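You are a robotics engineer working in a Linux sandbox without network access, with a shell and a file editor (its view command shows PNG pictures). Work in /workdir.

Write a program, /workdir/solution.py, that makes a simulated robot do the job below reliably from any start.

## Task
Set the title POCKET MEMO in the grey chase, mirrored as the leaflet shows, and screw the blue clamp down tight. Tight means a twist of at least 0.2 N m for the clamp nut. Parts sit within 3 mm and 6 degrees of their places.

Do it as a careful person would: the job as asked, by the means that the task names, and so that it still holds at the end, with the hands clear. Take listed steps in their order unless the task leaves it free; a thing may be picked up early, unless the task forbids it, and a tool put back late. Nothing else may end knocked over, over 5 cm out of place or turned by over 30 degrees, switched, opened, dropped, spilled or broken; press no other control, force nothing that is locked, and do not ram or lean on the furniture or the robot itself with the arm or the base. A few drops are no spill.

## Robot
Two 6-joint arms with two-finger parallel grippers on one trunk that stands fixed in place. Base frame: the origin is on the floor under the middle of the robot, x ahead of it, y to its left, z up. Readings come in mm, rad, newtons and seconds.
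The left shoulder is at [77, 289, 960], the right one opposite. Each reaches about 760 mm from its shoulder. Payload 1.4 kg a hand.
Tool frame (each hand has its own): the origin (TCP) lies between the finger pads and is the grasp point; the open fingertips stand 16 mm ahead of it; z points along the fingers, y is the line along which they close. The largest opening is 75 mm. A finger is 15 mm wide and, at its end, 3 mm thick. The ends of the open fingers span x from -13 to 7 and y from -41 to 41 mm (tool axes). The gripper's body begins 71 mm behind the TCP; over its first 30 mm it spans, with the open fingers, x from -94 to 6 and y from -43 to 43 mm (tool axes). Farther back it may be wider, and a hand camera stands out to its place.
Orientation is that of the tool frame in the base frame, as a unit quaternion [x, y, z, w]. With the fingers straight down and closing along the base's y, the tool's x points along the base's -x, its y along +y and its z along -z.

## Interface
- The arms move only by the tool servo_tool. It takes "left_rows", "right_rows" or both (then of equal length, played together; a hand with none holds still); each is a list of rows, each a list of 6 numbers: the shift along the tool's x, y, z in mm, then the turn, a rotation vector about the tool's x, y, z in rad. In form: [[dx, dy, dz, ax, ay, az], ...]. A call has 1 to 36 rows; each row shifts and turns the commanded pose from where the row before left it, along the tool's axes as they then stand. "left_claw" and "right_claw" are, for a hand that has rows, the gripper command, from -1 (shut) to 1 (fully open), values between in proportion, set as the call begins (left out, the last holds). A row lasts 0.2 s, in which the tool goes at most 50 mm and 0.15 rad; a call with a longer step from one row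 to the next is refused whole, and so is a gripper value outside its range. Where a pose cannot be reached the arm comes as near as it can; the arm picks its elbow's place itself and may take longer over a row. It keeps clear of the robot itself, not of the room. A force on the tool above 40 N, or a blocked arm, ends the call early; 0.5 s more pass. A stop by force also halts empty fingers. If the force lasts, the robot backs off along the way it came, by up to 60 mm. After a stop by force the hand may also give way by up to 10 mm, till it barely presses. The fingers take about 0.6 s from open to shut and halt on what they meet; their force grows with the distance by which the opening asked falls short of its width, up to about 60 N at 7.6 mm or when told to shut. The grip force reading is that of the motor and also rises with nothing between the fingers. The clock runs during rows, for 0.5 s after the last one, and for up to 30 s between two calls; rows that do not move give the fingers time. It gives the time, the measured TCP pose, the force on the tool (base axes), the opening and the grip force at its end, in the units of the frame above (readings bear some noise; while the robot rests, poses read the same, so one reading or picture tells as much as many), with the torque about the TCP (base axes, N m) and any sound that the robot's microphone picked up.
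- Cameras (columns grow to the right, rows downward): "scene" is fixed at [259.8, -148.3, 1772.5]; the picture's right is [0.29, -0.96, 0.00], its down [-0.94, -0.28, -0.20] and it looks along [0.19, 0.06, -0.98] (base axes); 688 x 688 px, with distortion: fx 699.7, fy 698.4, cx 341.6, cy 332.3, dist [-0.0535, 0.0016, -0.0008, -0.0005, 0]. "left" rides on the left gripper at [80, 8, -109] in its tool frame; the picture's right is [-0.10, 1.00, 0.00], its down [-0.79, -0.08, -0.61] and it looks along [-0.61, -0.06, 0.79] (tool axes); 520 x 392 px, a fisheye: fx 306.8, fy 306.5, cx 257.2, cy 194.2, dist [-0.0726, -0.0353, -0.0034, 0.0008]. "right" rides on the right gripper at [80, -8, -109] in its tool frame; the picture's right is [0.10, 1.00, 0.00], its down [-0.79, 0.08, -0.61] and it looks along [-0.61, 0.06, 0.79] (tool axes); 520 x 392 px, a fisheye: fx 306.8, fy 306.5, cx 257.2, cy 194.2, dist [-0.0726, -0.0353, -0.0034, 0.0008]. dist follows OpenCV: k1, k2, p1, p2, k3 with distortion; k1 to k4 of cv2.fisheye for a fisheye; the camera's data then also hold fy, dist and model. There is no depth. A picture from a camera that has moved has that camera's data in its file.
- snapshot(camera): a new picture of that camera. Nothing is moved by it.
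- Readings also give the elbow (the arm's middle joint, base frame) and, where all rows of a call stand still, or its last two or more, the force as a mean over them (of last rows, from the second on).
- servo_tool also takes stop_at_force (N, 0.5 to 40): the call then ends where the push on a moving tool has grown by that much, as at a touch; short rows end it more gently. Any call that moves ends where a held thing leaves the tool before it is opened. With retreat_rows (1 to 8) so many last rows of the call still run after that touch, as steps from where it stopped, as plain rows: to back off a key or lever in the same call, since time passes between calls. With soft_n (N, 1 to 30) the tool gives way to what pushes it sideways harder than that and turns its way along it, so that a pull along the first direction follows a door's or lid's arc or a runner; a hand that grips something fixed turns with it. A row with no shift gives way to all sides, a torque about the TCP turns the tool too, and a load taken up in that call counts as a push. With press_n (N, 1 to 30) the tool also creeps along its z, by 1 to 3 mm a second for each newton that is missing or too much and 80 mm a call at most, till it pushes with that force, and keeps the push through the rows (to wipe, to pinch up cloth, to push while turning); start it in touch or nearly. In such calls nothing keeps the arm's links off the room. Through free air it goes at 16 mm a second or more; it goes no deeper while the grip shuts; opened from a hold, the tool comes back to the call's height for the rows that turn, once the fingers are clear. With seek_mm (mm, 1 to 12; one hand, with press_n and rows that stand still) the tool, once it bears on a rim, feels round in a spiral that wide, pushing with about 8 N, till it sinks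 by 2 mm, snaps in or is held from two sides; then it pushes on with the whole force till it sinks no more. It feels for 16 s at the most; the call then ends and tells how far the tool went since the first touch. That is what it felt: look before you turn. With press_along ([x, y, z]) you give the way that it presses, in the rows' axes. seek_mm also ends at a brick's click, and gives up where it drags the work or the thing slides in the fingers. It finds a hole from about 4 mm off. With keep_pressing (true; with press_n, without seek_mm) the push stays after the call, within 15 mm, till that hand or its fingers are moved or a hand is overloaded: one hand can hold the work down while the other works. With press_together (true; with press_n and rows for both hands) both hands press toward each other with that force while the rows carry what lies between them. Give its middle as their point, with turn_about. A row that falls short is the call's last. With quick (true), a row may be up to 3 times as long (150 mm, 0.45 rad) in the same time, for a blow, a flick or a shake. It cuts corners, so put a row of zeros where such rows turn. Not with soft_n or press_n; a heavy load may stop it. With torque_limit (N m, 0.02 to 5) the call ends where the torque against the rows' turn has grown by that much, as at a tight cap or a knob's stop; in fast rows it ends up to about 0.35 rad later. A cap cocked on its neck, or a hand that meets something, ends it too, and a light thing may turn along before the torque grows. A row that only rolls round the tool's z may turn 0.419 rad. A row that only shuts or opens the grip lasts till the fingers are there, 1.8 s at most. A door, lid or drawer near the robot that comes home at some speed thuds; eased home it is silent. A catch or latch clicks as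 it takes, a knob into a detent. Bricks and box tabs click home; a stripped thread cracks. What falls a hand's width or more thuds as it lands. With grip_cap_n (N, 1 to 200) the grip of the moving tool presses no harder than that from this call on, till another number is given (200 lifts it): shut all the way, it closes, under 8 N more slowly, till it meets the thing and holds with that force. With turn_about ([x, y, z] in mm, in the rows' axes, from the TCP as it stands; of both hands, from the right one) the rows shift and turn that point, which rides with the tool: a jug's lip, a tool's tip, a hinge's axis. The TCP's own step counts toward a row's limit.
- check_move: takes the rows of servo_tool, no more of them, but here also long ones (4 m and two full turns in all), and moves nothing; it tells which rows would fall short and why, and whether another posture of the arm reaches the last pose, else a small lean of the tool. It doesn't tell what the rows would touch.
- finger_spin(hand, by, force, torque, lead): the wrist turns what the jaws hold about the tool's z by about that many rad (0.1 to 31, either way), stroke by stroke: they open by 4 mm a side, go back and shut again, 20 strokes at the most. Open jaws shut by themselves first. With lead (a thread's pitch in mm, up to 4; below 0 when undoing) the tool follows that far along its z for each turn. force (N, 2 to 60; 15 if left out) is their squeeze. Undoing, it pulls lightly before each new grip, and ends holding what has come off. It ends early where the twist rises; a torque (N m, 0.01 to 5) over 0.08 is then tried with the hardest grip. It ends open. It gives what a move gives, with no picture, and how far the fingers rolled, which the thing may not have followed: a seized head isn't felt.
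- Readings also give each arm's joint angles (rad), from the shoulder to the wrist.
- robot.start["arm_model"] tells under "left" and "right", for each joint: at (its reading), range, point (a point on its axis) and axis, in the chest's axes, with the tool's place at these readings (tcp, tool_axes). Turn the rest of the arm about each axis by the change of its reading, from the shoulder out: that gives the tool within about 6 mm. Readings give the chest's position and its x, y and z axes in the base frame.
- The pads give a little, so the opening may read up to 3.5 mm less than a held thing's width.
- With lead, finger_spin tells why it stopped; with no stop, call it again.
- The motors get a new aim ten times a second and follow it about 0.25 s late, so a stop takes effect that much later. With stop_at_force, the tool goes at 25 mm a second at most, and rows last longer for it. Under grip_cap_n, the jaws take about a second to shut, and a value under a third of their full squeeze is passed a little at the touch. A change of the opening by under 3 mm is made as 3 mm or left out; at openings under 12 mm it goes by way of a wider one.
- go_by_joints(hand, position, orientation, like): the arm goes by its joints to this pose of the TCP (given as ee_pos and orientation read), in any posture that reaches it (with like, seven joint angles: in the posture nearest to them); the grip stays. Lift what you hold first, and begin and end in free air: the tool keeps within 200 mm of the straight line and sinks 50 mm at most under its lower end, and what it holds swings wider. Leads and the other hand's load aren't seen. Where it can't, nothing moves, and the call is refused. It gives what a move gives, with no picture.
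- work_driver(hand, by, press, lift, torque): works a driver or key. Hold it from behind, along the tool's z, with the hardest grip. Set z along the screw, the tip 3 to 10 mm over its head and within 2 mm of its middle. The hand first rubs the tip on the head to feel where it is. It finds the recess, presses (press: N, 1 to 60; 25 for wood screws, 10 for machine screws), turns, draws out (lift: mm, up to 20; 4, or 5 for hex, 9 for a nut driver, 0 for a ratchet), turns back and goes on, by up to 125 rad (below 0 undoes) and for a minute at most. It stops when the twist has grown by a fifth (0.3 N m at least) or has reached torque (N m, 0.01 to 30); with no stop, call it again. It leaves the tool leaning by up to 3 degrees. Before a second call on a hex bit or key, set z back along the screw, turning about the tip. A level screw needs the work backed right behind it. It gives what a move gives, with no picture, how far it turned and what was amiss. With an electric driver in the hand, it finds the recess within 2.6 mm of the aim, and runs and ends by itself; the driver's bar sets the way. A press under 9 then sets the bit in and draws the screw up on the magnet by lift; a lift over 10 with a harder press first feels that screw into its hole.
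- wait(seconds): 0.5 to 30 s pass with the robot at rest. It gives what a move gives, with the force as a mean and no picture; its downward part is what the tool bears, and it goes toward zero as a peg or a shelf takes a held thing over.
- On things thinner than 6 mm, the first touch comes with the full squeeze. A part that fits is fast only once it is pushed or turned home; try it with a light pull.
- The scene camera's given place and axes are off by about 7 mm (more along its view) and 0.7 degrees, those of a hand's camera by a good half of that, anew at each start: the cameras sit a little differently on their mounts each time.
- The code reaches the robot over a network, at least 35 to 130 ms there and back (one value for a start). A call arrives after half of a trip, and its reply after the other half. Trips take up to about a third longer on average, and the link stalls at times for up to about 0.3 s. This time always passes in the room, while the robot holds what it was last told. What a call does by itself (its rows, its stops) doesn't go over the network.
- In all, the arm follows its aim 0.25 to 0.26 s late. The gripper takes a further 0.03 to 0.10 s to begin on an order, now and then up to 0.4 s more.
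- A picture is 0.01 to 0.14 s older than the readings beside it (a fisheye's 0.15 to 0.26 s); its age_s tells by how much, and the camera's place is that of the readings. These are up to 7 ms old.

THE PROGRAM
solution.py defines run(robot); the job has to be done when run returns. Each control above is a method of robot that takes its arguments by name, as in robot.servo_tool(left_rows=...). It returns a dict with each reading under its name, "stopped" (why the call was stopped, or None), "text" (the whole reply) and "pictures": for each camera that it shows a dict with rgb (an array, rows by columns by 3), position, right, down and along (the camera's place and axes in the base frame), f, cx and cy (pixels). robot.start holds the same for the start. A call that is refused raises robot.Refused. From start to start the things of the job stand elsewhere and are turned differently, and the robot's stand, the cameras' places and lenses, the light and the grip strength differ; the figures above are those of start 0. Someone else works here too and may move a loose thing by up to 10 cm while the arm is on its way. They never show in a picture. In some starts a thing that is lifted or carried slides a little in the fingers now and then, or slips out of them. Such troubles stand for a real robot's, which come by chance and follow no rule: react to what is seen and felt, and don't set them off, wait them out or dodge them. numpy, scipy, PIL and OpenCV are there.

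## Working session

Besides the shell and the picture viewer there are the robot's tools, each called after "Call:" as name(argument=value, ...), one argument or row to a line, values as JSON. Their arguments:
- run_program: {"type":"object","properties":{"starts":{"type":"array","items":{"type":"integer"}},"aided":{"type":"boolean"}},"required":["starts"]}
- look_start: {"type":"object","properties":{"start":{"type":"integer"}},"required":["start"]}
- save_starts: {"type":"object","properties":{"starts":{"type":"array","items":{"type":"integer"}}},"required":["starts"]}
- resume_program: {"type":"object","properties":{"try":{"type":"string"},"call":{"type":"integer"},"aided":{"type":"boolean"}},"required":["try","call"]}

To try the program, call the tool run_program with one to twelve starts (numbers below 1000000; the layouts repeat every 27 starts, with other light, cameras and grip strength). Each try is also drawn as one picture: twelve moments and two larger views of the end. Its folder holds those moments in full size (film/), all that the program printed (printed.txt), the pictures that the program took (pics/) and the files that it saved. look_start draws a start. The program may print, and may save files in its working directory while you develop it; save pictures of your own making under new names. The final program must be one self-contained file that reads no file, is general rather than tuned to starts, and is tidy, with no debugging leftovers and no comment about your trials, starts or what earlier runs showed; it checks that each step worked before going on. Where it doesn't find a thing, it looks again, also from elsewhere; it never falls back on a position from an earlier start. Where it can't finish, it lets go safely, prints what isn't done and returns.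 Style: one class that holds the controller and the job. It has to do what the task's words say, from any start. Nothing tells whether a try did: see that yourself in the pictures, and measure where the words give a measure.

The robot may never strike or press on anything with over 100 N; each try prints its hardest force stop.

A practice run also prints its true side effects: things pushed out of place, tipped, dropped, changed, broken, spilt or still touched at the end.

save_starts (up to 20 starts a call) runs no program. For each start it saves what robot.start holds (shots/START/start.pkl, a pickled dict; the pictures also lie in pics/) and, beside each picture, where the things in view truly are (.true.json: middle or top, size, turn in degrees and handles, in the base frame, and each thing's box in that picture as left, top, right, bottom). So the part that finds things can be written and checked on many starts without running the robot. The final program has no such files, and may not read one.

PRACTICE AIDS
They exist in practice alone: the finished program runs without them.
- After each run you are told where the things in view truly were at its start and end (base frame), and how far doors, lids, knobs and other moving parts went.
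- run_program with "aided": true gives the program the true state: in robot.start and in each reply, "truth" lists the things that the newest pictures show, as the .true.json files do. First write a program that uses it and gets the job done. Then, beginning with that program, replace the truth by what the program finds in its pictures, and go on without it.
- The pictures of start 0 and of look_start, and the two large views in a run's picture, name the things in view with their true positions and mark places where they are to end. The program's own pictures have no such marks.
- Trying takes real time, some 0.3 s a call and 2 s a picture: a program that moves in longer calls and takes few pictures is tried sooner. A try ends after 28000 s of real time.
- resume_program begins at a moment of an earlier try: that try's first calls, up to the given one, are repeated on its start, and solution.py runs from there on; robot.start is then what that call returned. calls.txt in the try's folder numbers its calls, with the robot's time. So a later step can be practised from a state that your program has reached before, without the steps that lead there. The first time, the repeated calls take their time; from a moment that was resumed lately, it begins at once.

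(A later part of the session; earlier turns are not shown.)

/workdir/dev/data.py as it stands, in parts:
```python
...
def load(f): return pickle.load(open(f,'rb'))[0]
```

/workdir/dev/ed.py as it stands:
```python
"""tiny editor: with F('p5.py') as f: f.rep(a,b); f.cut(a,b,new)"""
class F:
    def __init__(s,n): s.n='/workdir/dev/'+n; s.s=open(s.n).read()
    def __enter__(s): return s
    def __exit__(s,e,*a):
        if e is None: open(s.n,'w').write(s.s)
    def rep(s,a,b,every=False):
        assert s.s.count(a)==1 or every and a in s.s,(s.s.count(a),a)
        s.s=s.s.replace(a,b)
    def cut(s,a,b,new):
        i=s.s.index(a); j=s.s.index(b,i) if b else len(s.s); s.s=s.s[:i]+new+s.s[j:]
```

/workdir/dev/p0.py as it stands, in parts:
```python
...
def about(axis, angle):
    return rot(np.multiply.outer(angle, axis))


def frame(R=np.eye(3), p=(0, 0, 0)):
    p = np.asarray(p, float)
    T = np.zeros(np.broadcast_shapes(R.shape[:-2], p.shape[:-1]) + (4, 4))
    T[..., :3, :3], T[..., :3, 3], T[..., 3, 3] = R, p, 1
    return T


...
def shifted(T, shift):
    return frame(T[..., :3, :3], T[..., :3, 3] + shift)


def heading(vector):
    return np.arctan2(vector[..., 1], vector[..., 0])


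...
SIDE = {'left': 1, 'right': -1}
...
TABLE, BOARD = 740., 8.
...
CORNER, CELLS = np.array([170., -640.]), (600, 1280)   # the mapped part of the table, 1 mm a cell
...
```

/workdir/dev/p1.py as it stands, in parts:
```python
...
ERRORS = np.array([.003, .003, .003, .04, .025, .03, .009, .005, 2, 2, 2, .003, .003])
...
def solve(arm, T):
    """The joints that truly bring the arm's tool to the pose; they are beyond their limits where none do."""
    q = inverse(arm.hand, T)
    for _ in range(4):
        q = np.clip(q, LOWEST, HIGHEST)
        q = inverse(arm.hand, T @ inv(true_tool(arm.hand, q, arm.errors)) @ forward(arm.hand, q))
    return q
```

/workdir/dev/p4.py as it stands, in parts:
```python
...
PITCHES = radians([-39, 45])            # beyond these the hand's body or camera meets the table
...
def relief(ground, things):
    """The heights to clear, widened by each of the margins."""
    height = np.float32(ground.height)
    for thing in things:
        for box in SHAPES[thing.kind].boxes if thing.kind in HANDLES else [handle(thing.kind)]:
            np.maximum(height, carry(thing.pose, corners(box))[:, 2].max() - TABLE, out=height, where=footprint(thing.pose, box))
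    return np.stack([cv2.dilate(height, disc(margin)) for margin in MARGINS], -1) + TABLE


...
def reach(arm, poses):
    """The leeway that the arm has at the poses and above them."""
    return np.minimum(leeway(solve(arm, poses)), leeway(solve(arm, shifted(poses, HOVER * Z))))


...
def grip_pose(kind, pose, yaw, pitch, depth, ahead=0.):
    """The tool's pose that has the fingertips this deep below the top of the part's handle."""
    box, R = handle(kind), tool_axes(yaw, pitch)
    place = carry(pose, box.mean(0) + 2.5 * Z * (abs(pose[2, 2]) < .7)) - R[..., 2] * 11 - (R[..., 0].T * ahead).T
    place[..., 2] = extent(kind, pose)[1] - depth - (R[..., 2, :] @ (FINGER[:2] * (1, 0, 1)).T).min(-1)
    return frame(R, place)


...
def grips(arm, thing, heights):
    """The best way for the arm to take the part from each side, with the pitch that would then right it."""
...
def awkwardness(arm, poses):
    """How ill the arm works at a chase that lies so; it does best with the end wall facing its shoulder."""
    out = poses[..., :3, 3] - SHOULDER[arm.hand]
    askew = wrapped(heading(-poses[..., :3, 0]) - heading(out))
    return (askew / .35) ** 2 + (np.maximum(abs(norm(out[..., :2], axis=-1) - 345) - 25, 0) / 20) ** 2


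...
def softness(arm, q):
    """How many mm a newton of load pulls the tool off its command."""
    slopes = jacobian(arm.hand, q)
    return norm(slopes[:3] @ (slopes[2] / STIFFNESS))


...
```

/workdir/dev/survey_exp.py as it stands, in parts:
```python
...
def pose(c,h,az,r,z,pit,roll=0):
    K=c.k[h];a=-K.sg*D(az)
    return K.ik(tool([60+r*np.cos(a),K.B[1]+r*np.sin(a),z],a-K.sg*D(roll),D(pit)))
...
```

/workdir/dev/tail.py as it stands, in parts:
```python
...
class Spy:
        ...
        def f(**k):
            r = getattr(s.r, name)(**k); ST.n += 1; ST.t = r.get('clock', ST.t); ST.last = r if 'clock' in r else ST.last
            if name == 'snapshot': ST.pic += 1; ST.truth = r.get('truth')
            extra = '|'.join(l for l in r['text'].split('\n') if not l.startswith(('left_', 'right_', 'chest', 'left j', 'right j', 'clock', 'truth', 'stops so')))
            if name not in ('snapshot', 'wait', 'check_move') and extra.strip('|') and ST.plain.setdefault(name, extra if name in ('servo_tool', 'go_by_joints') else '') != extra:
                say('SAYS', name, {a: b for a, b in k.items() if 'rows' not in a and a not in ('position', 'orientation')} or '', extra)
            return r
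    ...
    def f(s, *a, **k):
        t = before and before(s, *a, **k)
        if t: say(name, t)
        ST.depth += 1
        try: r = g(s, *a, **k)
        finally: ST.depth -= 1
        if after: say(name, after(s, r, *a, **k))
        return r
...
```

```bash
cd /workdir/dev; cat p3.py tail.py; cat rv.py d
```

```text
# ---------------------------------------------------------------- mapping the table

WOOD, GREY, BLUE = np.array([[.39, -.14], [.17, .18], [-.13, .57]])    # hues as against the table's
PALE = np.array([.34, .94])    # away from both table and wood: brass lies below zero, steel above
LEAFLET_RISE = 2.5


def hue(rgb):
    """Red and blue against green, whatever the brightness."""
    logs = np.log(np.float32(rgb) + 10)
    return logs[..., ::2] - logs[..., 1:2]


def table_hue(views):
    hues = []
    for view in views:
        picture, detail = (image[::6, ::6] for image in from_above(view, TABLE))
        hues.append(hue(picture)[(detail > .7) & (picture[..., 1] < 245)])
    hues = np.concatenate(hues)
    return np.median(hues[hues[:, 0] <= np.median(hues[:, 0])], 0)


def overview(views):
    """The table from above: its hues, how much yellower or bluer than table and boards it is, and what was seen."""
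    sums, weights = np.zeros((2,) + CELLS + (2,)), np.full((2,) + CELLS + (1,), 1e-9)
    for view in views:
        for i, (height, power) in enumerate(((4, 6), (12, 2))):
            picture, detail = from_above(view, TABLE + height)
            weight = detail[..., None] ** power * np.where(picture[..., 1:2] < 250, 1, .05)
            sums[i] += (hue(picture) - view.arm.green) * weight
            weights[i] += weight
    hues, raised = np.float32(sums / weights)
    return cv2.GaussianBlur(hues, (0, 0), 1), np.float32(raised @ PALE), weights[0, ..., 0] > .2 ** 6


def disc(radius):
    return cv2.getStructuringElement(cv2.MORPH_ELLIPSE, (2 * radius + 1,) * 2)


def footprint(pose, box, margin=0):
    """Mask of the map's cells under a box."""
    points = carry(pose, corners(np.add(box, [[-margin], [margin]])))[:, :2] - CORNER
    return cv2.fillConvexPoly(np.zeros(CELLS, np.uint8), cv2.convexHull(np.int32(points[:, ::-1] * 16)), 1, shift=4) > 0


def covered(things, margin):
    return np.any([footprint(thing.pose, SHAPES[thing.kind].bounds, margin) for thing in things], 0)


def rectangles(mask, size, count, period=pi):
    """Where rectangles of this size best fill the mask and stand free of it."""
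    small = cv2.resize(np.float32(mask), None, fx=.5, fy=.5, interpolation=cv2.INTER_AREA)
    yaws, scores = np.arange(0, period, radians(2)), []
    for yaw in yaws:
        beyond = (abs(grid(span(130, 2), span(130, 2)) @ about(Z, yaw)[:2, :2]) - np.divide(size, 2)).max(-1)
        inner, ring = np.clip(.5 - beyond / 2, 0, 1), np.clip(np.minimum(beyond, 10 - beyond) / 2 + .5, 0, 1)
        scores.append(cv2.filter2D(small, -1, np.float32(inner / inner.sum() - ring / ring.sum())))
    best, yaw = np.max(scores, 0), yaws[np.argmax(scores, 0)]
    return [frame(about(Z, yaw[tuple(cell)]), [*(CORNER + 2 * cell + .5), TABLE]) for cell in peaks(best, 61, .5, count)]


def chart(hues, seen, boards, parts):
    """What stays on the table: the level that things stand on, the height to clear, and where it is bare."""
    level, height, known = BOARD * covered(boards, -1), np.zeros(CELLS), covered(boards, 4) | covered(parts, 10)
    for board in boards:
        for box in BOARDS:
            height[footprint(board.pose, box)] = box[1, 2]
    green = (norm(hues, axis=2) < .17) & seen
    table = np.zeros(CELLS, np.uint8)
    cv2.fillConvexPoly(table, cv2.convexHull(cv2.findNonZero(cv2.morphologyEx(np.uint8(green), cv2.MORPH_OPEN, disc(20)))), 1)
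    foreign = cv2.morphologyEx(np.uint8(~green & ~known & seen), cv2.MORPH_OPEN, np.ones((25, 25))) & table
    for contour in cv2.findContours(cv2.dilate(foreign, disc(6)), cv2.RETR_EXTERNAL, cv2.CHAIN_APPROX_SIMPLE)[0]:
        foreign |= cv2.erode(cv2.fillConvexPoly(0 * foreign, cv2.convexHull(contour), 1), disc(6)) & ~known
    depth = cv2.distanceTransform(foreign, cv2.DIST_L2, 5)
    height = np.maximum(height, foreign * np.clip(depth * 2, 19, 50))
    count, labels, boxes, _ = cv2.connectedComponentsWithStats(foreign)
    for label in range(1, count):
        if boxes[label, cv2.CC_STAT_TOP] > CELLS[0] * .7 and boxes[label, cv2.CC_STAT_WIDTH] > 250:
            behind = np.maximum.accumulate(labels == label, 0)
            height[behind] = np.cumsum(behind, 0)[behind] * LEAFLET_RISE
    bare = cv2.morphologyEx(np.uint8(green | known), cv2.MORPH_CLOSE, disc(22)) & table & (height == 0)
    return Record(chase=parts[0], level=level, height=height, bare=bare > 0, open=cv2.dilate(table & ~foreign, disc(4)) > 0)


def lookup(image, points):
    """A map's values under points, the last row standing for all that lies beyond."""
    cells = np.clip(np.rint(points[..., :2] - CORNER), 0, np.subtract(CELLS, 1)).astype(int)
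    return image[cells[..., 0], cells[..., 1]]


# ---------------------------------------------------------------- finding the parts

RESTS = rot(pi / 2 * np.array([0 * X, X, Y]))    # a block upright, on its front, on its side
STOCK = dict(P=1, O=2, C=1, K=1, E=2, T=1, M=2, R=1, F=1, spacer=2, nut=1)
ROLLS = about(Z, pi / 2 * np.arange(4))


def in_sight(views, point, count):
    """The nearest views that show the point and what is round it."""
    near = point + 9 * np.vstack([np.eye(3), -np.eye(3)])
    showing = [view for view in views if clear(view, project(view, near)).all()]
    return sorted(showing, key=lambda view: norm(view.pose[:3, 3] - point))[:count]


def level_shifts(reach, heights=(0,)):
    return grid(span(reach, 1.2), span(reach, 1.2), heights).reshape(-1, 3)


def sidelong_shifts(view, point, reach):
    """Shifts that move a resting part all about a point of one picture, each the likeliest that does so."""
    ray = point - view.pose[:3, 3]
    shifts = grid(span(reach, .9), span(reach, .9)).reshape(-1, 2) @ np.linalg.svd(ray[None])[2][1:]
    shifts -= np.outer(shifts @ (ray * (1, 1, 6)) / (ray ** 2 @ (1, 1, 6)), ray)
    return shifts[abs(shifts[:, 2]) < 4.5]


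def search(views, kind, pose, shifts, turn, others=()):
    """Finds a part that lies off this pose by one of the shifts and is turned by up to turn."""
    model = SHAPES[kind]
    turns = span(turn, min(radians(10), 2.4 / norm(model.high[:2])))
    support, count = sweep(views, kind, pose, turns, shifts, others, 1 + len(model.points) // 200)
    turn, shift = np.unravel_index((support / np.sqrt(count + 20)).argmax(), support.shape)
    fit = refine(views, kind, nudged(pose, np.r_[shifts[shift], 0, 0, turns[turn]]), loose(2, 1, .7, 4), others)
    if kind != 'chase':
        return fit
    steps = span(shifts.max() + 2, .4)    # the long rails say nothing of the place along them; the ends do
    shifts = np.outer(steps + (inv(fit.pose) @ pose)[0, 3], fit.pose[:3, 0])
    merit = (sweep(views, 'ends', fit.pose, [0], shifts, others)[0] + 2) * np.exp(-(steps / steps[0]) ** 2 / 2)
    return refine(views, kind, shifted(fit.pose, shifts[merit.argmax()]), loose(1, 1, .7, 1), others)


def over(chase, points, boxes=CHASE):
    """Whether the points lie over these boxes of the chase."""
    local = carry(inv(chase.pose), points)[..., None, :2]
    return ((local > boxes[:, 0, :2]) & (local < boxes[:, 1, :2])).all(-1).any(-1)


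def levels_near(ground, place):
    """The heights above the table at which something may rest about here."""
    near = grid(place[0] + span(10, 10), place[1] + span(10, 10), [TABLE])
    return np.unique(np.where(over(ground.chase, near), FLOOR + RAIL * over(ground.chase, near, CHASE[1:]), lookup(ground.level, near)))


def search_ground(views, kind, R, place, ground, reach, turn, others=()):
    """Finds a part that rests in this attitude on the table, a board or the chase."""
    levels = levels_near(ground, place)
    pose = frame(R, [*place[:2], TABLE + abs(R[2]) @ SHAPES[kind].high])
    return search(in_sight(views, pose[:3, 3] + Z * levels[0], 5), kind, pose, level_shifts(reach, levels), turn, others)


def facing(view, pose, point, normal):
    """How many pixels fall on a mm of a face, across the way that it is foreshortened."""
    eye = carry(inv(pose), view.pose[:3, 3]) - point
    return view.focal[0] * (eye @ normal) / (eye @ eye)


def read_face(views, pose):
    """Scores for each letter and quarter turn on the top end of a block at this pose, and how well that end shows."""
    scores, total = np.zeros((len(GLYPHS), 4)), 0
    offsets = grid(span(1.4, .7), span(1.4, .7), [TYPE_HEIGHT / 2]).reshape(-1, 1, 3)
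    for view in views:
        detail, pixels = facing(view, pose, Z * TYPE_HEIGHT / 2, Z), project(view, BANK.points + offsets, pose)
        if detail > .35 and clear(view, pixels).mean() > .9:
            samples = np.float32(sample(view.rgb, pixels)[..., 0])
            middle = samples[:, norm(BANK.points, axis=1) < 5.2]
            match = glyph_match(samples)[0].max(0) * min(np.median(middle.std(1) / middle.mean(1)) / .13, 1)
            scores += detail ** 2 * ndimage.maximum_filter1d(match, 3, mode='wrap')[:, ::len(BANK.yaws) // 4]
            total += detail ** 2
    return scores / (total + .15), total


def name_block(views, fit, others=()):
    """Tells a block's letter from its ends and fits it again as that letter; an end that is plain is its foot."""
    ends = [fit.pose, fit.pose @ frame(about(X, pi), -RELIEF * Z)]
    scores, shown = map(np.array, zip(*[read_face(views, end) for end in ends]))
    end, letter, roll = np.unravel_index(scores.argmax(), scores.shape)
    if scores.max() < .52:
        return Record(**{**vars(fit), 'kind': 'block', 'pose': ends[(shown * (.3 - scores.max((1, 2)))).argmin()]})
    letter = list(GLYPHS)[letter]
    fits = [refine(views, letter, ends[end] @ frame(ROLLS[roll]), loose(2, 2, .7, 4), others)
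            for roll in ((0, 1) if letter == 'O' else (roll,))]
    return max(fits, key=lambda fit: fit.score)


def nick_depth(view, pose, side):
    """How much darker than beside it the line is where this side of a block may have its nick."""
    points = grid(span(4, 1), [side * DEPTH / 2], NICK + span(3.5, .5))[:, 0]
    profile = np.log(sample(view.rgb, project(view, points, pose))[..., 0].mean(0) + 10)
    return (np.minimum(profile[:-8], profile[8:]) - profile[4:-4]).max()


def find_boards(views, hues):
    places = rectangles(norm(hues - WOOD, axis=2) < norm(hues, axis=2) * .8, (158, 158), 2, pi / 2)
    return [max((search(in_sight(views, place[:3, 3], 7), 'board', place @ frame(R), level_shifts(4), radians(3)) for R in ROLLS[:2]),
                key=lambda fit: fit.score) for place in places]


def find_chase(views, hues):
    fits = [search(in_sight(views, place[:3, 3], 4), 'chase', place @ frame(R, FLOOR * Z), level_shifts(5), radians(3))
            for place in rectangles(norm(hues - GREY, axis=2) < .12, CHASE[0, 1, :2] * 2, 2) for R in ROLLS[::2]]
    return max(fits, key=lambda fit: fit.score, default=None)


def find_clamp(views, hues, ground):
    blue = cv2.GaussianBlur(np.float32(norm(hues - BLUE, axis=2) < .25), (0, 0), 25)
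    fits = [search_ground(views, 'clamp', np.eye(3), CORNER + cell, ground, 16, pi) for cell in peaks(blue, 81, .15, 3)]
    return max(fits, key=lambda fit: fit.score, default=None)


def paleness(fit):
    """How pale the part's top looks in each view of a fit."""
    R, half = fit.pose[:3, :3], SHAPES[fit.kind].high
    upward = np.round(R[2]) * half
    points = upward + grid(*[(-.6, 0, .6)] * 3).reshape(-1, 3) * (half - abs(upward))
    hues = [hue(sample(mark.view.rgb, project(mark.view, points, fit.pose))) - mark.view.arm.green for mark in fit.marks]
    return np.reshape(hues, (-1, 2)) @ PALE


def specks(image):
    """What stands out of an image and is short in every direction."""
    image = cv2.GaussianBlur(image, (0, 0), 2)
    ends = np.rint(about(Z, np.arange(12) * pi / 12)[:, :2, 0] * 27).astype(int)
    lines = [cv2.line(np.zeros((55, 55), np.uint8), 27 - end, 27 + end, 1) for end in ends]
    return cv2.GaussianBlur(image - np.max([cv2.morphologyEx(image, cv2.MORPH_OPEN, line) for line in lines], 0), (0, 0), 3)


def find_pieces(views, odd, ground, known):
    """The blocks, spacers and the nut, wherever the colour tells of one, the likeliest first."""
    brass, steel = (specks(sign * odd) * (ground.open & ~covered(known, 4)) for sign in (-1, 1))
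    found = []
    for cell in peaks(brass, 13, .04, 22):
        fits = [search_ground(views, 'block', R, CORNER + cell, ground, 8, pi / 2, known) for R in RESTS]
        fits = [name_block(in_sight(views, fit.pose[:3, 3], 5), fit, known) for fit in fits]
        for fit in fits + [search_ground(views, 'nut', np.eye(3), CORNER + cell, ground, 10, 0, known)]:
            fit.score += .2 * (fit.kind in GLYPHS) + min(lookup(brass, fit.pose[:3, 3]), .2)
            found.append(fit)
    for cell in peaks(steel, 13, .02, 10):
        for fit in (search_ground(views, 'spacer', R, CORNER + cell, ground, 11, pi / 2, known) for R in RESTS):
            if fit.marks:
                fit.score += .6 * np.mean(abs(paleness(fit) - .16) < .1) - .4 + 2 * min(lookup(steel, fit.pose[:3, 3]), .08)
                found.append(fit)
    return sorted(found, key=lambda fit: -fit.score)


def find_strays(views, kind, ground, known):
    """Fits of a block, a spacer or the nut all over the chase."""
    found = []
    for place in carry(ground.chase.pose, grid(span(70, 20), span(20, 20), [0]).reshape(-1, 3)):
        for R in RESTS[:1 if kind == 'nut' else 3]:
            fit = search_ground(views, kind if kind in ('nut', 'spacer') else 'block', R, place, ground, 11, pi / 2 * (kind != 'nut'), known)
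            if fit.score > .3:
                found.append(name_block(views, fit, known) if fit.kind == 'block' else fit)
    return found


def take_stock(fits, there, phantoms):
    """The likeliest fits that agree with the parts that the job has, beside those that are there."""
    def doubt(fit):
        vain = sum(kind == fit.kind and apart(pose, fit.pose) < 8 for kind, pose in phantoms)
        return max(abs(fit.pose[1, 3]) - 450, 0) / 250 + .15 * vain - fit.score

    things = list(there)
    for fit in sorted(fits, key=doubt):
        kinds = [thing.kind for thing in things] + [fit.kind]
        type_count = sum(kind in GLYPHS or kind == 'block' for kind in kinds)
        if (fit.score > (.4 if fit.kind == 'nut' else .52) and kinds.count(fit.kind) <= STOCK.get(fit.kind, 12) and type_count <= 12
                and all(apart(fit.pose, thing.pose) > 11 for thing in things if thing.kind not in HANDLES)):
            things.append(part(fit))
    return things


def part(fit):
    return Record(kind=fit.kind, pose=fit.pose, seat=None, nick=getattr(fit, 'nick', 0), known=False)


# ---- development logging
import pickle, time, traceback, functools
np.set_printoptions(precision=1, suppress=True, linewidth=200)
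LOG, OUT, ST = [], open('dev.txt', 'w'), Record(plain={'servo_tool': '', 'go_by_joints': ''}, t=0, n=0, pic=0, depth=0, truth=None, t0=time.time(), me=None)
def say(*a): print('%5.0f p%03d ' % (ST.t, ST.pic) + ' ' * ST.depth + ' '.join(map(str, a)), file=OUT, flush=True)
def pp(T): return '(%.1f %.1f %.1f y%.1f t%.1f)' % (*T[:3, 3], np.degrees(heading(T[:3, 0])), np.degrees(np.arccos(np.clip(abs(T[2, 2]), 0, 1))))
def dd(d): return '[%.1f %.1f %.1f|%.1f %.1f %.1f]' % (*d[:3], *np.degrees(d[3:]))
def true_of(pose):
    c = [t for t in ST.truth or [] if 'centre' in t and norm(np.array(t['centre'][:2]) - pose[:2, 3]) < 12 and 'board' not in t['name']]
    return ' T:%s %s y%d t%d' % (c[0]['name'][:8], (np.array(c[0]['centre']) - pose[:3, 3]).round(1), c[0]['yaw'], c[0]['tilt']) if c else ''
def slim(x):
    if isinstance(x, Record): return Record(**{k: slim(v) for k, v in vars(x).items() if k not in ('marks', 'grip', 'rgb', 'tone', 'field', 'free', 'change')})
    if isinstance(x, list): return [slim(v) for v in x]
    return x.copy() if isinstance(x, np.ndarray) else x
class Spy:
    def __init__(s, r): s.r = r; s.start = r.start; s.Refused = r.Refused
    def __getattr__(s, name):
        def f(**k):
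            r = getattr(s.r, name)(**k); ST.n += 1; ST.t = r.get('clock', ST.t); ST.last = r if 'clock' in r else ST.last
            if name == 'snapshot': ST.pic += 1; ST.truth = r.get('truth')
            extra = '|'.join(l for l in r['text'].split('\n') if not l.startswith(('left_', 'right_', 'chest', 'left j', 'right j', 'clock', 'truth', 'stops so')))
            if name not in ('snapshot', 'wait', 'check_move') and extra.strip('|') and ST.plain.setdefault(name, extra if name in ('servo_tool', 'go_by_joints') else '') != extra:
                say('SAYS', name, {a: b for a, b in k.items() if 'rows' not in a and a not in ('position', 'orientation')} or '', extra)
            return r
        return f
def wrap(name, before=None, after=None):
    g = getattr(Typesetter, name, None)
    if g is None: return
    def f(s, *a, **k):
        t = before and before(s, *a, **k)
        if t: say(name, t)
        ST.depth += 1
        try: r = g(s, *a, **k)
        finally: ST.depth -= 1
        if after: say(name, after(s, r, *a, **k))
        return r
    setattr(Typesetter, name, f)
def snapped(s, v, arm): LOG.append(('view', ST.pic, slim(v), slim(s.things), ST.truth)); return v
_snap = Typesetter.snap
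Typesetter.snap = lambda s, arm: snapped(s, _snap(s, arm), arm)
_search = search
def search(*a, **k): ST.fit = _search(*a, **k); return ST.fit
_require = require
def require(c, t):
    if not c: say('TROUBLE', t, 'lastfit %.2f/%d' % (ST.fit.score, ST.fit.count) if hasattr(ST, 'fit') else ''); LOG.append(('trouble', ST.pic, t))
    _require(c, t)
def found(s, r, views, near):
    LOG.append(('survey', ST.pic, slim(views), slim(s.things), Record(**{k: slim(v) if k == 'chase' else np.float16(v) if v.dtype == float else v for k, v in vars(s.ground).items()}), slim(s.arms)))
    return ' '.join('%s%s' % (t.kind, pp(t.pose).split(' t')[0] + ('L)' if abs(t.pose[2, 2]) < .9 else ')')) for t in s.things if t.seat is None) + ' call %d' % ST.n
wrap('find_all', after=found)
wrap('track', after=lambda s, r, v, t, *a, **k: LOG.append(('fit', ST.pic, slim(r))) or '%s %.2f/%d %s%s' % (t.kind, r.score, r.count, pp(r.pose), true_of(r.pose)))
wrap('check_grip', after=lambda s, r, v: LOG.append(('fit', ST.pic, slim(r))) or '%.2f/%d w%.1f at %s pitch %.1f%s' % (r.score, r.count, v.arm.opening, v.arm.carried[:3, 3], np.degrees(np.arctan2(v.arm.carried[0, 2], -v.arm.carried[2, 2])), true_of(r.pose)))
wrap('glide', before=lambda s, arm, *g, **k: setattr(ST, 'q0', arm.q), after=lambda s, r, arm, *goals, **k: LOG.append(('glide', ST.pic, arm.hand, ST.q0, arm.q, arm.command, k.get('free', True), arm.load, solve(arm, goals[-1]))) or 'miss %s%s' % (dd(between(s.tool(arm), goals[-1])), ' load %.1f' % arm.load if arm.load else ''))
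wrap('twist', after=lambda s, r, arm, roll, tips, pace: '%.2f tq %.2f trail %.0f w %.1f' % (roll, r, (arm.command - arm.q)[5] * 1e3, arm.opening))
wrap('take', before=lambda s, g, t: '%s %s %s tool %s open %d cost %.1f call %d' % (t.kind, g.arm.hand, pp(t.pose), pp(g.tool), g.opening, getattr(g, 'cost', 0), ST.n))
wrap('put', before=lambda s, arm, tool: pp(tool))
wrap('carry_chase', before=lambda s, g, w: 'lift %d to %s' % (w.lift, pp(w.tools[-1])))
wrap('fill', before=lambda s, k, seat: '%s ======== call %d' % (k, ST.n))
wrap('confirm', after=lambda s, r, t, seat: '%s OFF %s' % (t.kind, dd(between(seat, t.seat))))
wrap('identify', after=lambda s, r, t: t.kind)
wrap('steer', after=lambda s, r, arm, *p, **k: 'to %s lack %s' % (np.array(p[-1]), r))
wrap('sight', after=lambda s, r, arm: dd(between(np.eye(4), r)))
wrap('thread', after=lambda s, r, *a: str(r))
wrap('screw_down', before=lambda s, seat: '======== call %d' % ST.n)
_nick = nick_depth
def nick_depth(v, pose, side): r = _nick(v, pose, side); say('nick side %d depth %.3f detail %.2f' % (side, r, facing(v, pose, (0, side * 8.5, -6), side * Y))); return r
def run(robot):
    me = ST.me = Typesetter(Spy(robot))
    try: DEV(me)
    except Exception: say(traceback.format_exc())
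    finally:
        say('END real %.0f s cpu %.0f calls %d' % (time.time() - ST.t0, time.process_time(), ST.n), [(a.leads * 1e3).round() for a in me.arms])
        pickle.dump(LOG, open('log.pkl', 'wb'))
_rec = Typesetter.recover
MAXREC = 7
def rec(s):
    ST.rec = getattr(ST, 'rec', 0) + 1
    if ST.rec > MAXREC: raise SystemError('enough')
    _rec(s)
Typesetter.recover = rec
def DEV(me): me.work()
"""offline access to a dev run: R=Run('011_start108'); R.view(n) ; python rv.py run n n n [-z zoom] [-f]"""
import sys,glob,pickle,os,re
for _p in ('p0','p1','p2','p3','p4','p5'):
    exec(compile(open(f'/workdir/dev/{_p}.py').read(),_p,'exec'))
from vis import big,dots
np.set_printoptions(precision=2,suppress=True,linewidth=200)
class Run:
    def __init__(s,name):
        s.dir=glob.glob('/workdir/runs/'+name+'*')[-1] if not name.startswith('/') else name
        s.log=pickle.load(open(s.dir+'/log.pkl','rb'))
        s.files=sorted([f for f in glob.glob(s.dir+'/pics/*.png') if not os.path.basename(f).startswith('000_')],key=lambda f:int(os.path.basename(f).split('_')[0]))
        s.views={l[1]:l for l in s.log if l[0]=='view'}
        s.fits={}
        for l in s.log:
            if l[0]=='fit': s.fits.setdefault(l[1],[]).append(l[2])
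        s.surveys=[l for l in s.log if l[0]=='survey']
    def dress(s,v,n):
        v.rgb=np.ascontiguousarray(cv2.imread(s.files[n-1])[:,:,::-1]);v.tone=toned(v.rgb);v.field=None;v.n=n
        v.free=np.ones(v.rgb.shape[:2],np.float32);v.tool=v.pose@inv(v.arm.mount);v.free=free_pixels(v,v.tool,v.arm.opening,3);return v
    def view(s,n):
        v=s.dress(Record(**vars(s.views[n][2])),n);v.things=s.views[n][3];v.truth=s.views[n][4];return v
    def survey(s,i=0):
        l=s.surveys[i];n=len(l[2]);V=[s.dress(v,l[1]-n+1+k) for k,v in enumerate(l[2])]
        for v in V:
            v.arm=[a for a in l[5] if a.hand==v.arm.hand][0];v.truth=s.views[v.n][4]
        return V,l[3],Record(**{k:np.float32(x) if getattr(x,'dtype',0)==np.float16 else x for k,x in vars(l[4]).items()}),l[5]
def crop(v,fits,k=3,size=130,centre=None,show=True,label=''):
    im=big(v.rgb,k)
    for f,col in zip(fits,[(0,0,255),(0,255,0),(255,0,0),(255,255,0)]*4):
        if show: dots(im,edges_in_view(v,f.kind,f.pose)[1],k,col)
    if size:
        c=project(v,(fits[0].pose[:3,3] if centre is None else centre)[None])[0] if fits or centre is not None else np.array([260,170])
        x,y=np.clip(c-size/2,0,(520-size,392-size)).astype(int)*k
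        im=im[y:y+size*k,x:x+size*k].copy()
    cv2.putText(im,label,(3,14),0,.5,(255,255,255),1,cv2.LINE_AA);return im
def sheet(ims,cols,name):
    ims=ims+[0*ims[0]]*(-len(ims)%cols)
    cv2.imwrite('/workdir/v/'+name+'.png',np.vstack([np.hstack(ims[i:i+cols]) for i in range(0,len(ims),cols)]))
if __name__=='__main__':
    import argparse
    a=argparse.ArgumentParser();a.add_argument('run');a.add_argument('n',nargs='+',type=int);a.add_argument('-k',type=int,default=3);a.add_argument('-s',type=int,default=110);a.add_argument('-c',type=int,default=4);a.add_argument('-p',action='store_true');a=a.parse_args()
    R=Run(a.run);ims=[]
    for n in a.n:
        v=R.view(n);F=sorted(R.fits.get(n,[]),key=lambda f:f.kind=='chase');ims.append(crop(v,F,a.k,a.s,show=not a.p,label='%d %s'%(n,' '.join('%s %.2f'%(f.kind,f.score) for f in F))))
    sheet(ims,min(a.c,len(ims)),'r')
#!/bin/bash
# d run start [from-pic [to-pic]] : dev log without survey lists and tracebacks
f=$(ls -d /workdir/runs/$1*_start$2)/dev.txt
awk -v a=${3:-0} -v b=${4:-9999} '/^ *[0-9]+ p[0-9]+/{n=substr($2,2)+0; if(n>=a&&n<=b) print}' $f | grep -v Traceback | sed -E 's/(find_all).*( call [0-9]+)/\1\2/; s/^ +//; s/ +/ /g; s/T:(letter|type|line|clamp) /T:/' | cut -c1-${W:-170}
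```

```bash
cd /workdir/dev; cat > a.py <<'E'
from tplan import *
P=pickle.load(open('plans.pkl','rb'))
for n in (19,0):
    things,g,arms=P[n]
    print(n,{k:(x.dtype,x.shape,float(x.sum())) for k,x in vars(g).items() if k!='chase'}, [a.errors for a in arms])
    print([(t.kind,t.pose[:3,3].round()) for t in things])
E
python3 a.py; timeout 500 python3 tplan.py 19 11
```

```text
19 {'level': (dtype('float32'), (600, 1280), 394704.0), 'height': (dtype('float32'), (600, 1280), 5857274.5), 'bare': (dtype('bool'), (600, 1280), 483678.0), 'open': (dtype('bool'), (600, 1280), 546838.0)} [array([ 0.  ,  0.  ,  0.  ,  0.05, -0.05, -0.03, -0.  , -0.  , -0.91,  3.09, -2.7 , -0.  , -0.  ]), array([-0.  , -0.  , -0.  ,  0.04,  0.01, -0.03,  0.01,  0.  ,  0.99, -3.21, -0.38,  0.01,  0.  ])]
[('chase', array([378.,  56., 752.])), ('clamp', array([581.,  62., 749.])), ('F', array([ 425., -230.,  760.])), ('O', array([ 519., -222.,  760.])), ('E', array([486., 126., 751.])), ('C', array([508., -23., 752.])), ('P', array([476., -65., 752.])), ('nut', array([595., -31., 746.])), ('T', array([643., -23., 751.])), ('O', array([489.,  33., 751.])), ('M', array([634., 162., 752.])), ('K', array([528., 238., 759.])), ('R', array([494., 230., 760.])), ('M', array([ 348., -165.,  752.])), ('E', array([326., -73., 751.])), ('spacer', array([502.,  78., 749.])), ('spacer', array([359., 224., 750.]))]
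0 {'level': (dtype('float64'), (600, 1280), 394744.0), 'height': (dtype('float64'), (600, 1280), 5072214.820104599), 'bare': (dtype('bool'), (600, 1280), 511154.0), 'open': (dtype('bool'), (600, 1280), 577482.0)} [array([ 0.  , -0.  , -0.  , -0.03,  0.03,  0.06,  0.  , -0.  ,  0.  , -0.23,  0.08,  0.  , -0.  ]), array([-0.  , -0.  , -0.  , -0.04, -0.01,  0.03, -0.  , -0.  , -0.11,  0.19,  0.92,  0.  , -0.  ])]
[('chase', array([541., -64., 752.])), ('clamp', array([ 650., -115.,  749.])), ('P', array([456., -72., 752.])), ('M', array([586., 178., 760.])), ('E', array([527.,  92., 760.])), ('R', array([545., 130., 759.])), ('E', array([420., -54., 751.])), ('T', array([470.,  31., 751.])), ('O', array([ 472., -313.,  759.])), ('K', array([378.,  -1., 752.])), ('F', array([ 435., -310.,  759.])), ('O', array([343., -65., 751.])), ('spacer', array([654., -19., 750.])), ('block', array([ 415., -365.,  746.])), ('spacer', array([ 411., -118.,  749.])), ('M', array([ 572., -355.,  751.])), ('nut', array([ 556., -232.,  753.]))]
11 17 8s CHASEr(soft 4.5 lift 39) FAIL no hand gets at the P
19 17 2s Pl2 Pl! FAIL no hand gets at the O
```

```bash
cd /workdir/dev; python3 - <<'E'
from ed import F
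with F('p4.py') as f: f.rep("height = np.float32(ground.height)","height = ground.height.astype(np.float32)")
E
cat > a.py <<'E'
from tplan import *
L=pickle.load(open('layouts.pkl','rb'))
print(type(L), list(L)[:3] if isinstance(L,dict) else len(L))
x=L[0]; print(x if len(str(x))<1500 else str(x)[:1500])
E
python3 a.py
```

```text
<class 'dict'> [0, 1, 2]
[{'name': 'type chase', 'centre': [541.0, -64.0, 755.0], 'size': [166.0, 72.0, 30.0], 'yaw': -88.0, 'tilt': 0, 'foot_top_z': [740.0, 770.0], 'box': [276, 249, 393, 321]}, {'name': 'letter p block', 'centre': [456.0, -72.0, 752.0], 'size': [12.0, 17.0, 23.0], 'yaw': 122.0, 'tilt': 0, 'foot_top_z': [740.0, 763.0], 'box': [317, 331, 328, 346]}, {'name': 'letter o block', 'centre': [471.0, -311.0, 760.0], 'size': [14.0, 17.0, 23.0], 'yaw': -76.0, 'tilt': 0, 'foot_top_z': [748.0, 771.0], 'box': [474, 367, 487, 381]}, {'name': 'letter c block', 'centre': [415.0, -364.0, 746.0], 'size': [13.0, 17.0, 23.0], 'yaw': -179.0, 'tilt': 90, 'foot_top_z': [740.0, 753.0], 'box': [492, 412, 513, 430]}, {'name': 'letter k block', 'centre': [378.0, -1.0, 752.0], 'size': [13.0, 17.0, 23.0], 'yaw': -11.0, 'tilt': 0, 'foot_top_z': [740.0, 763.0], 'box': [254, 366, 269, 381]}, {'name': 'letter e block', 'centre': [420.0, -54.0, 752.0], 'size': [12.0, 17.0, 23.0], 'yaw': 92.0, 'tilt': 0, 'foot_top_z': [740.0, 763.0], 'box': [298, 349, 309, 365]}, {'name': 'letter t block', 'centre': [470.0, 31.0, 752.0], 'size': [12.0, 17.0, 23.0], 'yaw': 121.0, 'tilt': 0, 'foot_top_z': [740.0, 763.0], 'box': [254, 302, 266, 318]}, {'name': 'type spacer', 'centre': [654.0, -19.0, 750.0], 'size': [9.0, 17.0, 20.0], 'yaw': -44.0, 'tilt': 0, 'foot_top_z': [740.0, 760.0], 'box': [322, 202, 333, 218]}, {'name': 'letter m block', 'centre': [586.0, 178.0, 760.0], 'size':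 [16.0, 17.0, 23.0], 'yaw': 72.0, 'tilt': 0, 'foot_top
```

```bash
cd /workdir/dev; cat > a.py <<'E'
from tplan import *
L=pickle.load(open('layouts.pkl','rb'))
arms=[Record(hand=h,errors=0*ERRORS) for h in SIDE]
flat=np.full(CELLS+(4,),TABLE,np.float32)
for n in sorted(L):
    c=[t for t in L[n] if 'chase' in t['name']][0]
    pose=frame(about(Z,radians(c['yaw'])),[*c['centre'][:2],754]); th=Record(kind='chase',pose=pose,nick=0)
    out=[]
    for a in arms:
        best=[]
        for g in grips(a,th,flat):
            best.append('%s p%d s%.1f'%(a.hand[0],np.degrees(g.pitch),softness(a,solve(a,shifted(g.tool,30*Z)))))
        # all pitches
        for yaw in (heading(pose[:3,0]),heading(-pose[:3,0])):
            p=np.linspace(*PITCHES,15);T=grip_pose('chase',pose,yaw+0*p,p,9+0*p,0*p);ok=reach(a,T)>.03
            if ok.any():
                s=[softness(a,solve(a,shifted(t,30*Z))) for t in T[ok]];best.append('(min %.1f p%d)'%(min(s),np.degrees(p[ok][np.argmin(s)])))
        out+=best
    print(n,c['centre'][:2],c['yaw'],'awk %.1f'%min(awkwardness(a,pose) for a in arms),' '.join(out))
E
python3 a.py; grep -h "load\|blocked\|carry_chase" /workdir/runs/02[0-5]*/dev.txt | grep -v "load 0\." | cut -c1-200 | head -50
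```

```text
0 [541.0, -64.0] -88.0 awk 79.5 l p45 s7.8 (min 7.8 p45) r p-20 s5.9 r p39 s5.6 (min 5.1 p-2) (min 4.8 p20)
1 [465.0, 76.0] -90.0 awk 56.7 l p15 s3.9 l p-20 s5.2 (min 3.5 p-2) (min 4.1 p2) r p33 s6.3 (min 5.3 p20)
2 [391.0, 71.0] -93.0 awk 39.5 l p2 s2.8 l p-27 s4.7 (min 2.8 p-2) (min 3.8 p-2) r p20 s4.8 (min 3.7 p2)
3 [362.0, -129.0] 89.0 awk 36.1 l p26 s5.8 (min 4.7 p15) r p-2 s2.2 r p-20 s3.9 (min 2.2 p-2) (min 3.3 p-2)
4 [472.0, 69.0] -74.0 awk 71.7 l p20 s4.6 (min 3.5 p-2) r p-27 s6.4 r p45 s6.1 (min 5.6 p-9) (min 5.3 p26)
5 [462.0, 89.0] 98.0 awk 25.0 l p15 s3.8 l p-32 s5.5 (min 5.0 p-14) (min 3.3 p-2) r p45 s7.0 (min 5.8 p26)
6 [519.0, 87.0] -99.0 awk 74.1 l p-14 s5.1 l p26 s4.6 (min 4.1 p2) (min 4.1 p15) r p45 s8.1 (min 7.1 p33)
7 [535.0, -64.0] -5.0 awk 119.2 l p45 s8.7 (min 7.5 p33) r p33 s6.7 (min 4.9 p15)
8 [467.0, 33.0] -83.0 awk 69.0 l p20 s4.7 (min 3.8 p2) r p33 s5.6 r p-27 s6.2 (min 5.5 p-9) (min 4.6 p15)
9 [435.0, -62.0] -1.0 awk 67.2 l p26 s5.7 (min 4.7 p15) r p15 s3.9 (min 3.2 p-2)
10 [408.0, -54.0] 152.0 awk 17.8 l p20 s5.0 (min 3.6 p2) r p9 s3.2 r p-14 s4.3 (min 3.3 p9) (min 3.1 p-2)
11 [457.0, -21.0] -96.0 awk 39.1 l p26 s5.2 l p-32 s6.4 (min 4.2 p9) (min 5.8 p-14) r p20 s4.6 (min 3.6 p-2)
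12 [480.0, 91.0] -92.0 awk 57.1 l p15 s4.0 l p-14 s4.9 (min 3.6 p-2) (min 3.9 p9) r p39 s7.1 (min 6.1 p26)
13 [515.0, 76.0] -90.0 awk 80.6 l p-20 s5.7 l p26 s5.0 (min 4.2 p9) (min 4.3 p9) r p45 s7.4 (min 7.0 p39)
14 [462.0, -72.0] -105.0 awk 26.4 l p-20 s6.3 l p45 s6.3 (min 5.5 p26) (min 5.7 p-9) r p15 s3.9 (min 3.3 p-2)
15 [465.0, -33.0] -93.0 awk 40.3 l p33 s5.9 (min 4.7 p15) r p20 s4.5 r p-32 s6.0 (min 5.6 p-20) (min 3.6 p-2)
16 [423.0, -14.0] -7.0 awk 66.4 l p20 s4.9 (min 3.6 p2) r p15 s4.0 (min 3.4 p-2)
17 [427.0, 24.0] 121.0 awk 21.1 l p15 s4.0 (min 3.2 p-2) r p-9 s4.6 r p15 s4.1 (min 4.0 p2) (min 3.8 p26)
18 [468.0, -81.0] -94.0 awk 30.0 l p39 s6.8 (min 5.9 p26) r p15 s3.8 r p-27 s5.3 (min 4.4 p-2) (min 3.4 p-2)
19 [378.0, 57.0] 138.0 awk 2.3 l p2 s2.5 (min 2.5 p-2) r p2 s4.0 r p2 s3.9 (min 3.9 p15) (min 3.8 p20)
20 [488.0, -82.0] -7.0 awk 83.4 l p39 s7.8 (min 6.5 p26) r p20 s4.8 (min 3.6 p2)
21 [465.0, 26.0] -90.0 awk 62.7 l p20 s4.6 l p-32 s6.1 (min 3.8 p2) (min 5.8 p-20) r p26 s5.3 (min 4.2 p9)
22 [457.0, 86.0] -89.0 awk 51.8 l p15 s3.8 l p-20 s5.1 (min 3.4 p-2) (min 4.3 p-2) r p33 s6.3 (min 5.4 p20)
23 [343.0, 96.0] 178.0 awk 2.8 l p-2 s2.0 (min 2.0 p-2) r p15 s4.2 r p-14 s5.3 (min 5.0 p-9) (min 3.7 p-2)
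24 [402.0, -28.0] -174.0 awk 13.8 l p15 s4.0 (min 3.5 p-2) r p9 s3.2 (min 2.9 p-2)
25 [449.0, 109.0] -134.0 awk 23.0 l p2 s3.2 l p-9 s4.0 (min 3.1 p26) (min 3.2 p2) r p33 s7.4 (min 5.9 p20)
26 [407.0, 28.0] 166.0 awk 14.0 l p9 s3.3 (min 3.0 p-2) r p15 s4.0 r p-27 s5.6 (min 4.9 p-9) (min 3.6 p-2)
   55 p024 carry_chase lift 32 to (303.8 56.1 772.0 y-45.0 t15.0)
   96 p027  glide miss [2.6 0.1 7.3|0.4 -0.8 0.1] load 13.5
   97 p027  glide miss [0.7 0.8 4.1|0.3 -0.4 -0.1] load 15.7
   99 p027  glide miss [-1.3 -0.2 -2.1|-0.2 0.2 0.1] load 17.0
  112 p027  glide miss [-2.7 -4.8 -11.3|-1.3 0.8 -0.2] load 16.4
   54 p024 carry_chase lift 32 to (303.8 56.2 772.1 y-45.0 t15.0)
   94 p026  glide miss [1.2 1.6 7.5|0.2 -0.8 0.2] load 13.5
   96 p026  glide miss [-0.3 0.0 1.5|-0.1 -0.1 0.1] load 15.8
  110 p026  glide miss [-2.2 -4.2 -10.4|-1.2 0.9 -0.2] load 16.3
   52 p024 carry_chase lift 39 to (380.6 146.4 772.0 y169.3 t39.0)
  103 p027   SAYS servo_tool  stopped in row 10 (right hand): the arm was blocked; the commanded pose is now the measured one
  105 p027   TROUBLE stopped in row 10 (right hand): the arm was blocked; the commanded pose is now the measured one lastfit 0.36/380
  166 p051 carry_chase lift 39 to (381.7 146.0 775.7 y169.3 t33.0)
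  216 p054  glide miss [2.7 1.3 8.4|0.2 -1.1 -0.3] load 13.5
  218 p054   SAYS servo_tool  stopped in row 5 (right hand): the arm was blocked; the commanded pose is now the measured one
  220 p054   TROUBLE stopped in row 5 (right hand): the arm was blocked; the commanded pose is now the measured one lastfit 0.37/369
  282 p078 carry_chase lift 42 to (316.3 148.1 781.1 y164.3 t27.0)
  389 p106 carry_chase lift 51 to (256.1 -66.4 777.6 y50.0 t15.0)
  440 p112  glide miss [1.1 2.2 7.9|0.6 -0.7 0.2] load 13.5
  441 p112  glide miss [-1.8 4.3 -0.5|1.3 0.1 -0.1] load 15.9
  448 p112  glide miss [0.5 9.9 -7.4|2.4 -0.2 0.4] load 15.8
   55 p024 carry_chase lift 39 to (239.0 10.0 772.4 y-120.0 t21.0)
  105 p027  glide miss [2.9 1.0 6.5|0.5 -1.0 -0.0] load 13.5
  107 p027  glide miss [-0.3 -0.8 -0.2|-0.2 0.1 0.0] load 15.4
  114 p027  glide miss [-0.9 -3.3 -6.1|-0.7 0.2 0.3] load 15.3
   54 p024 carry_chase lift 32 to (303.8 56.2 772.2 y-45.0 t15.0)
   98 p027  glide miss [2.0 2.4 6.9|0.5 -0.7 0.0] load 13.5
  100 p027  glide miss [-0.7 0.3 2.2|0.2 -0.2 0.0] load 15.6
  113 p027  glide miss [-1.8 -4.0 -11.2|-1.0 0.9 0.0] load 16.3
```

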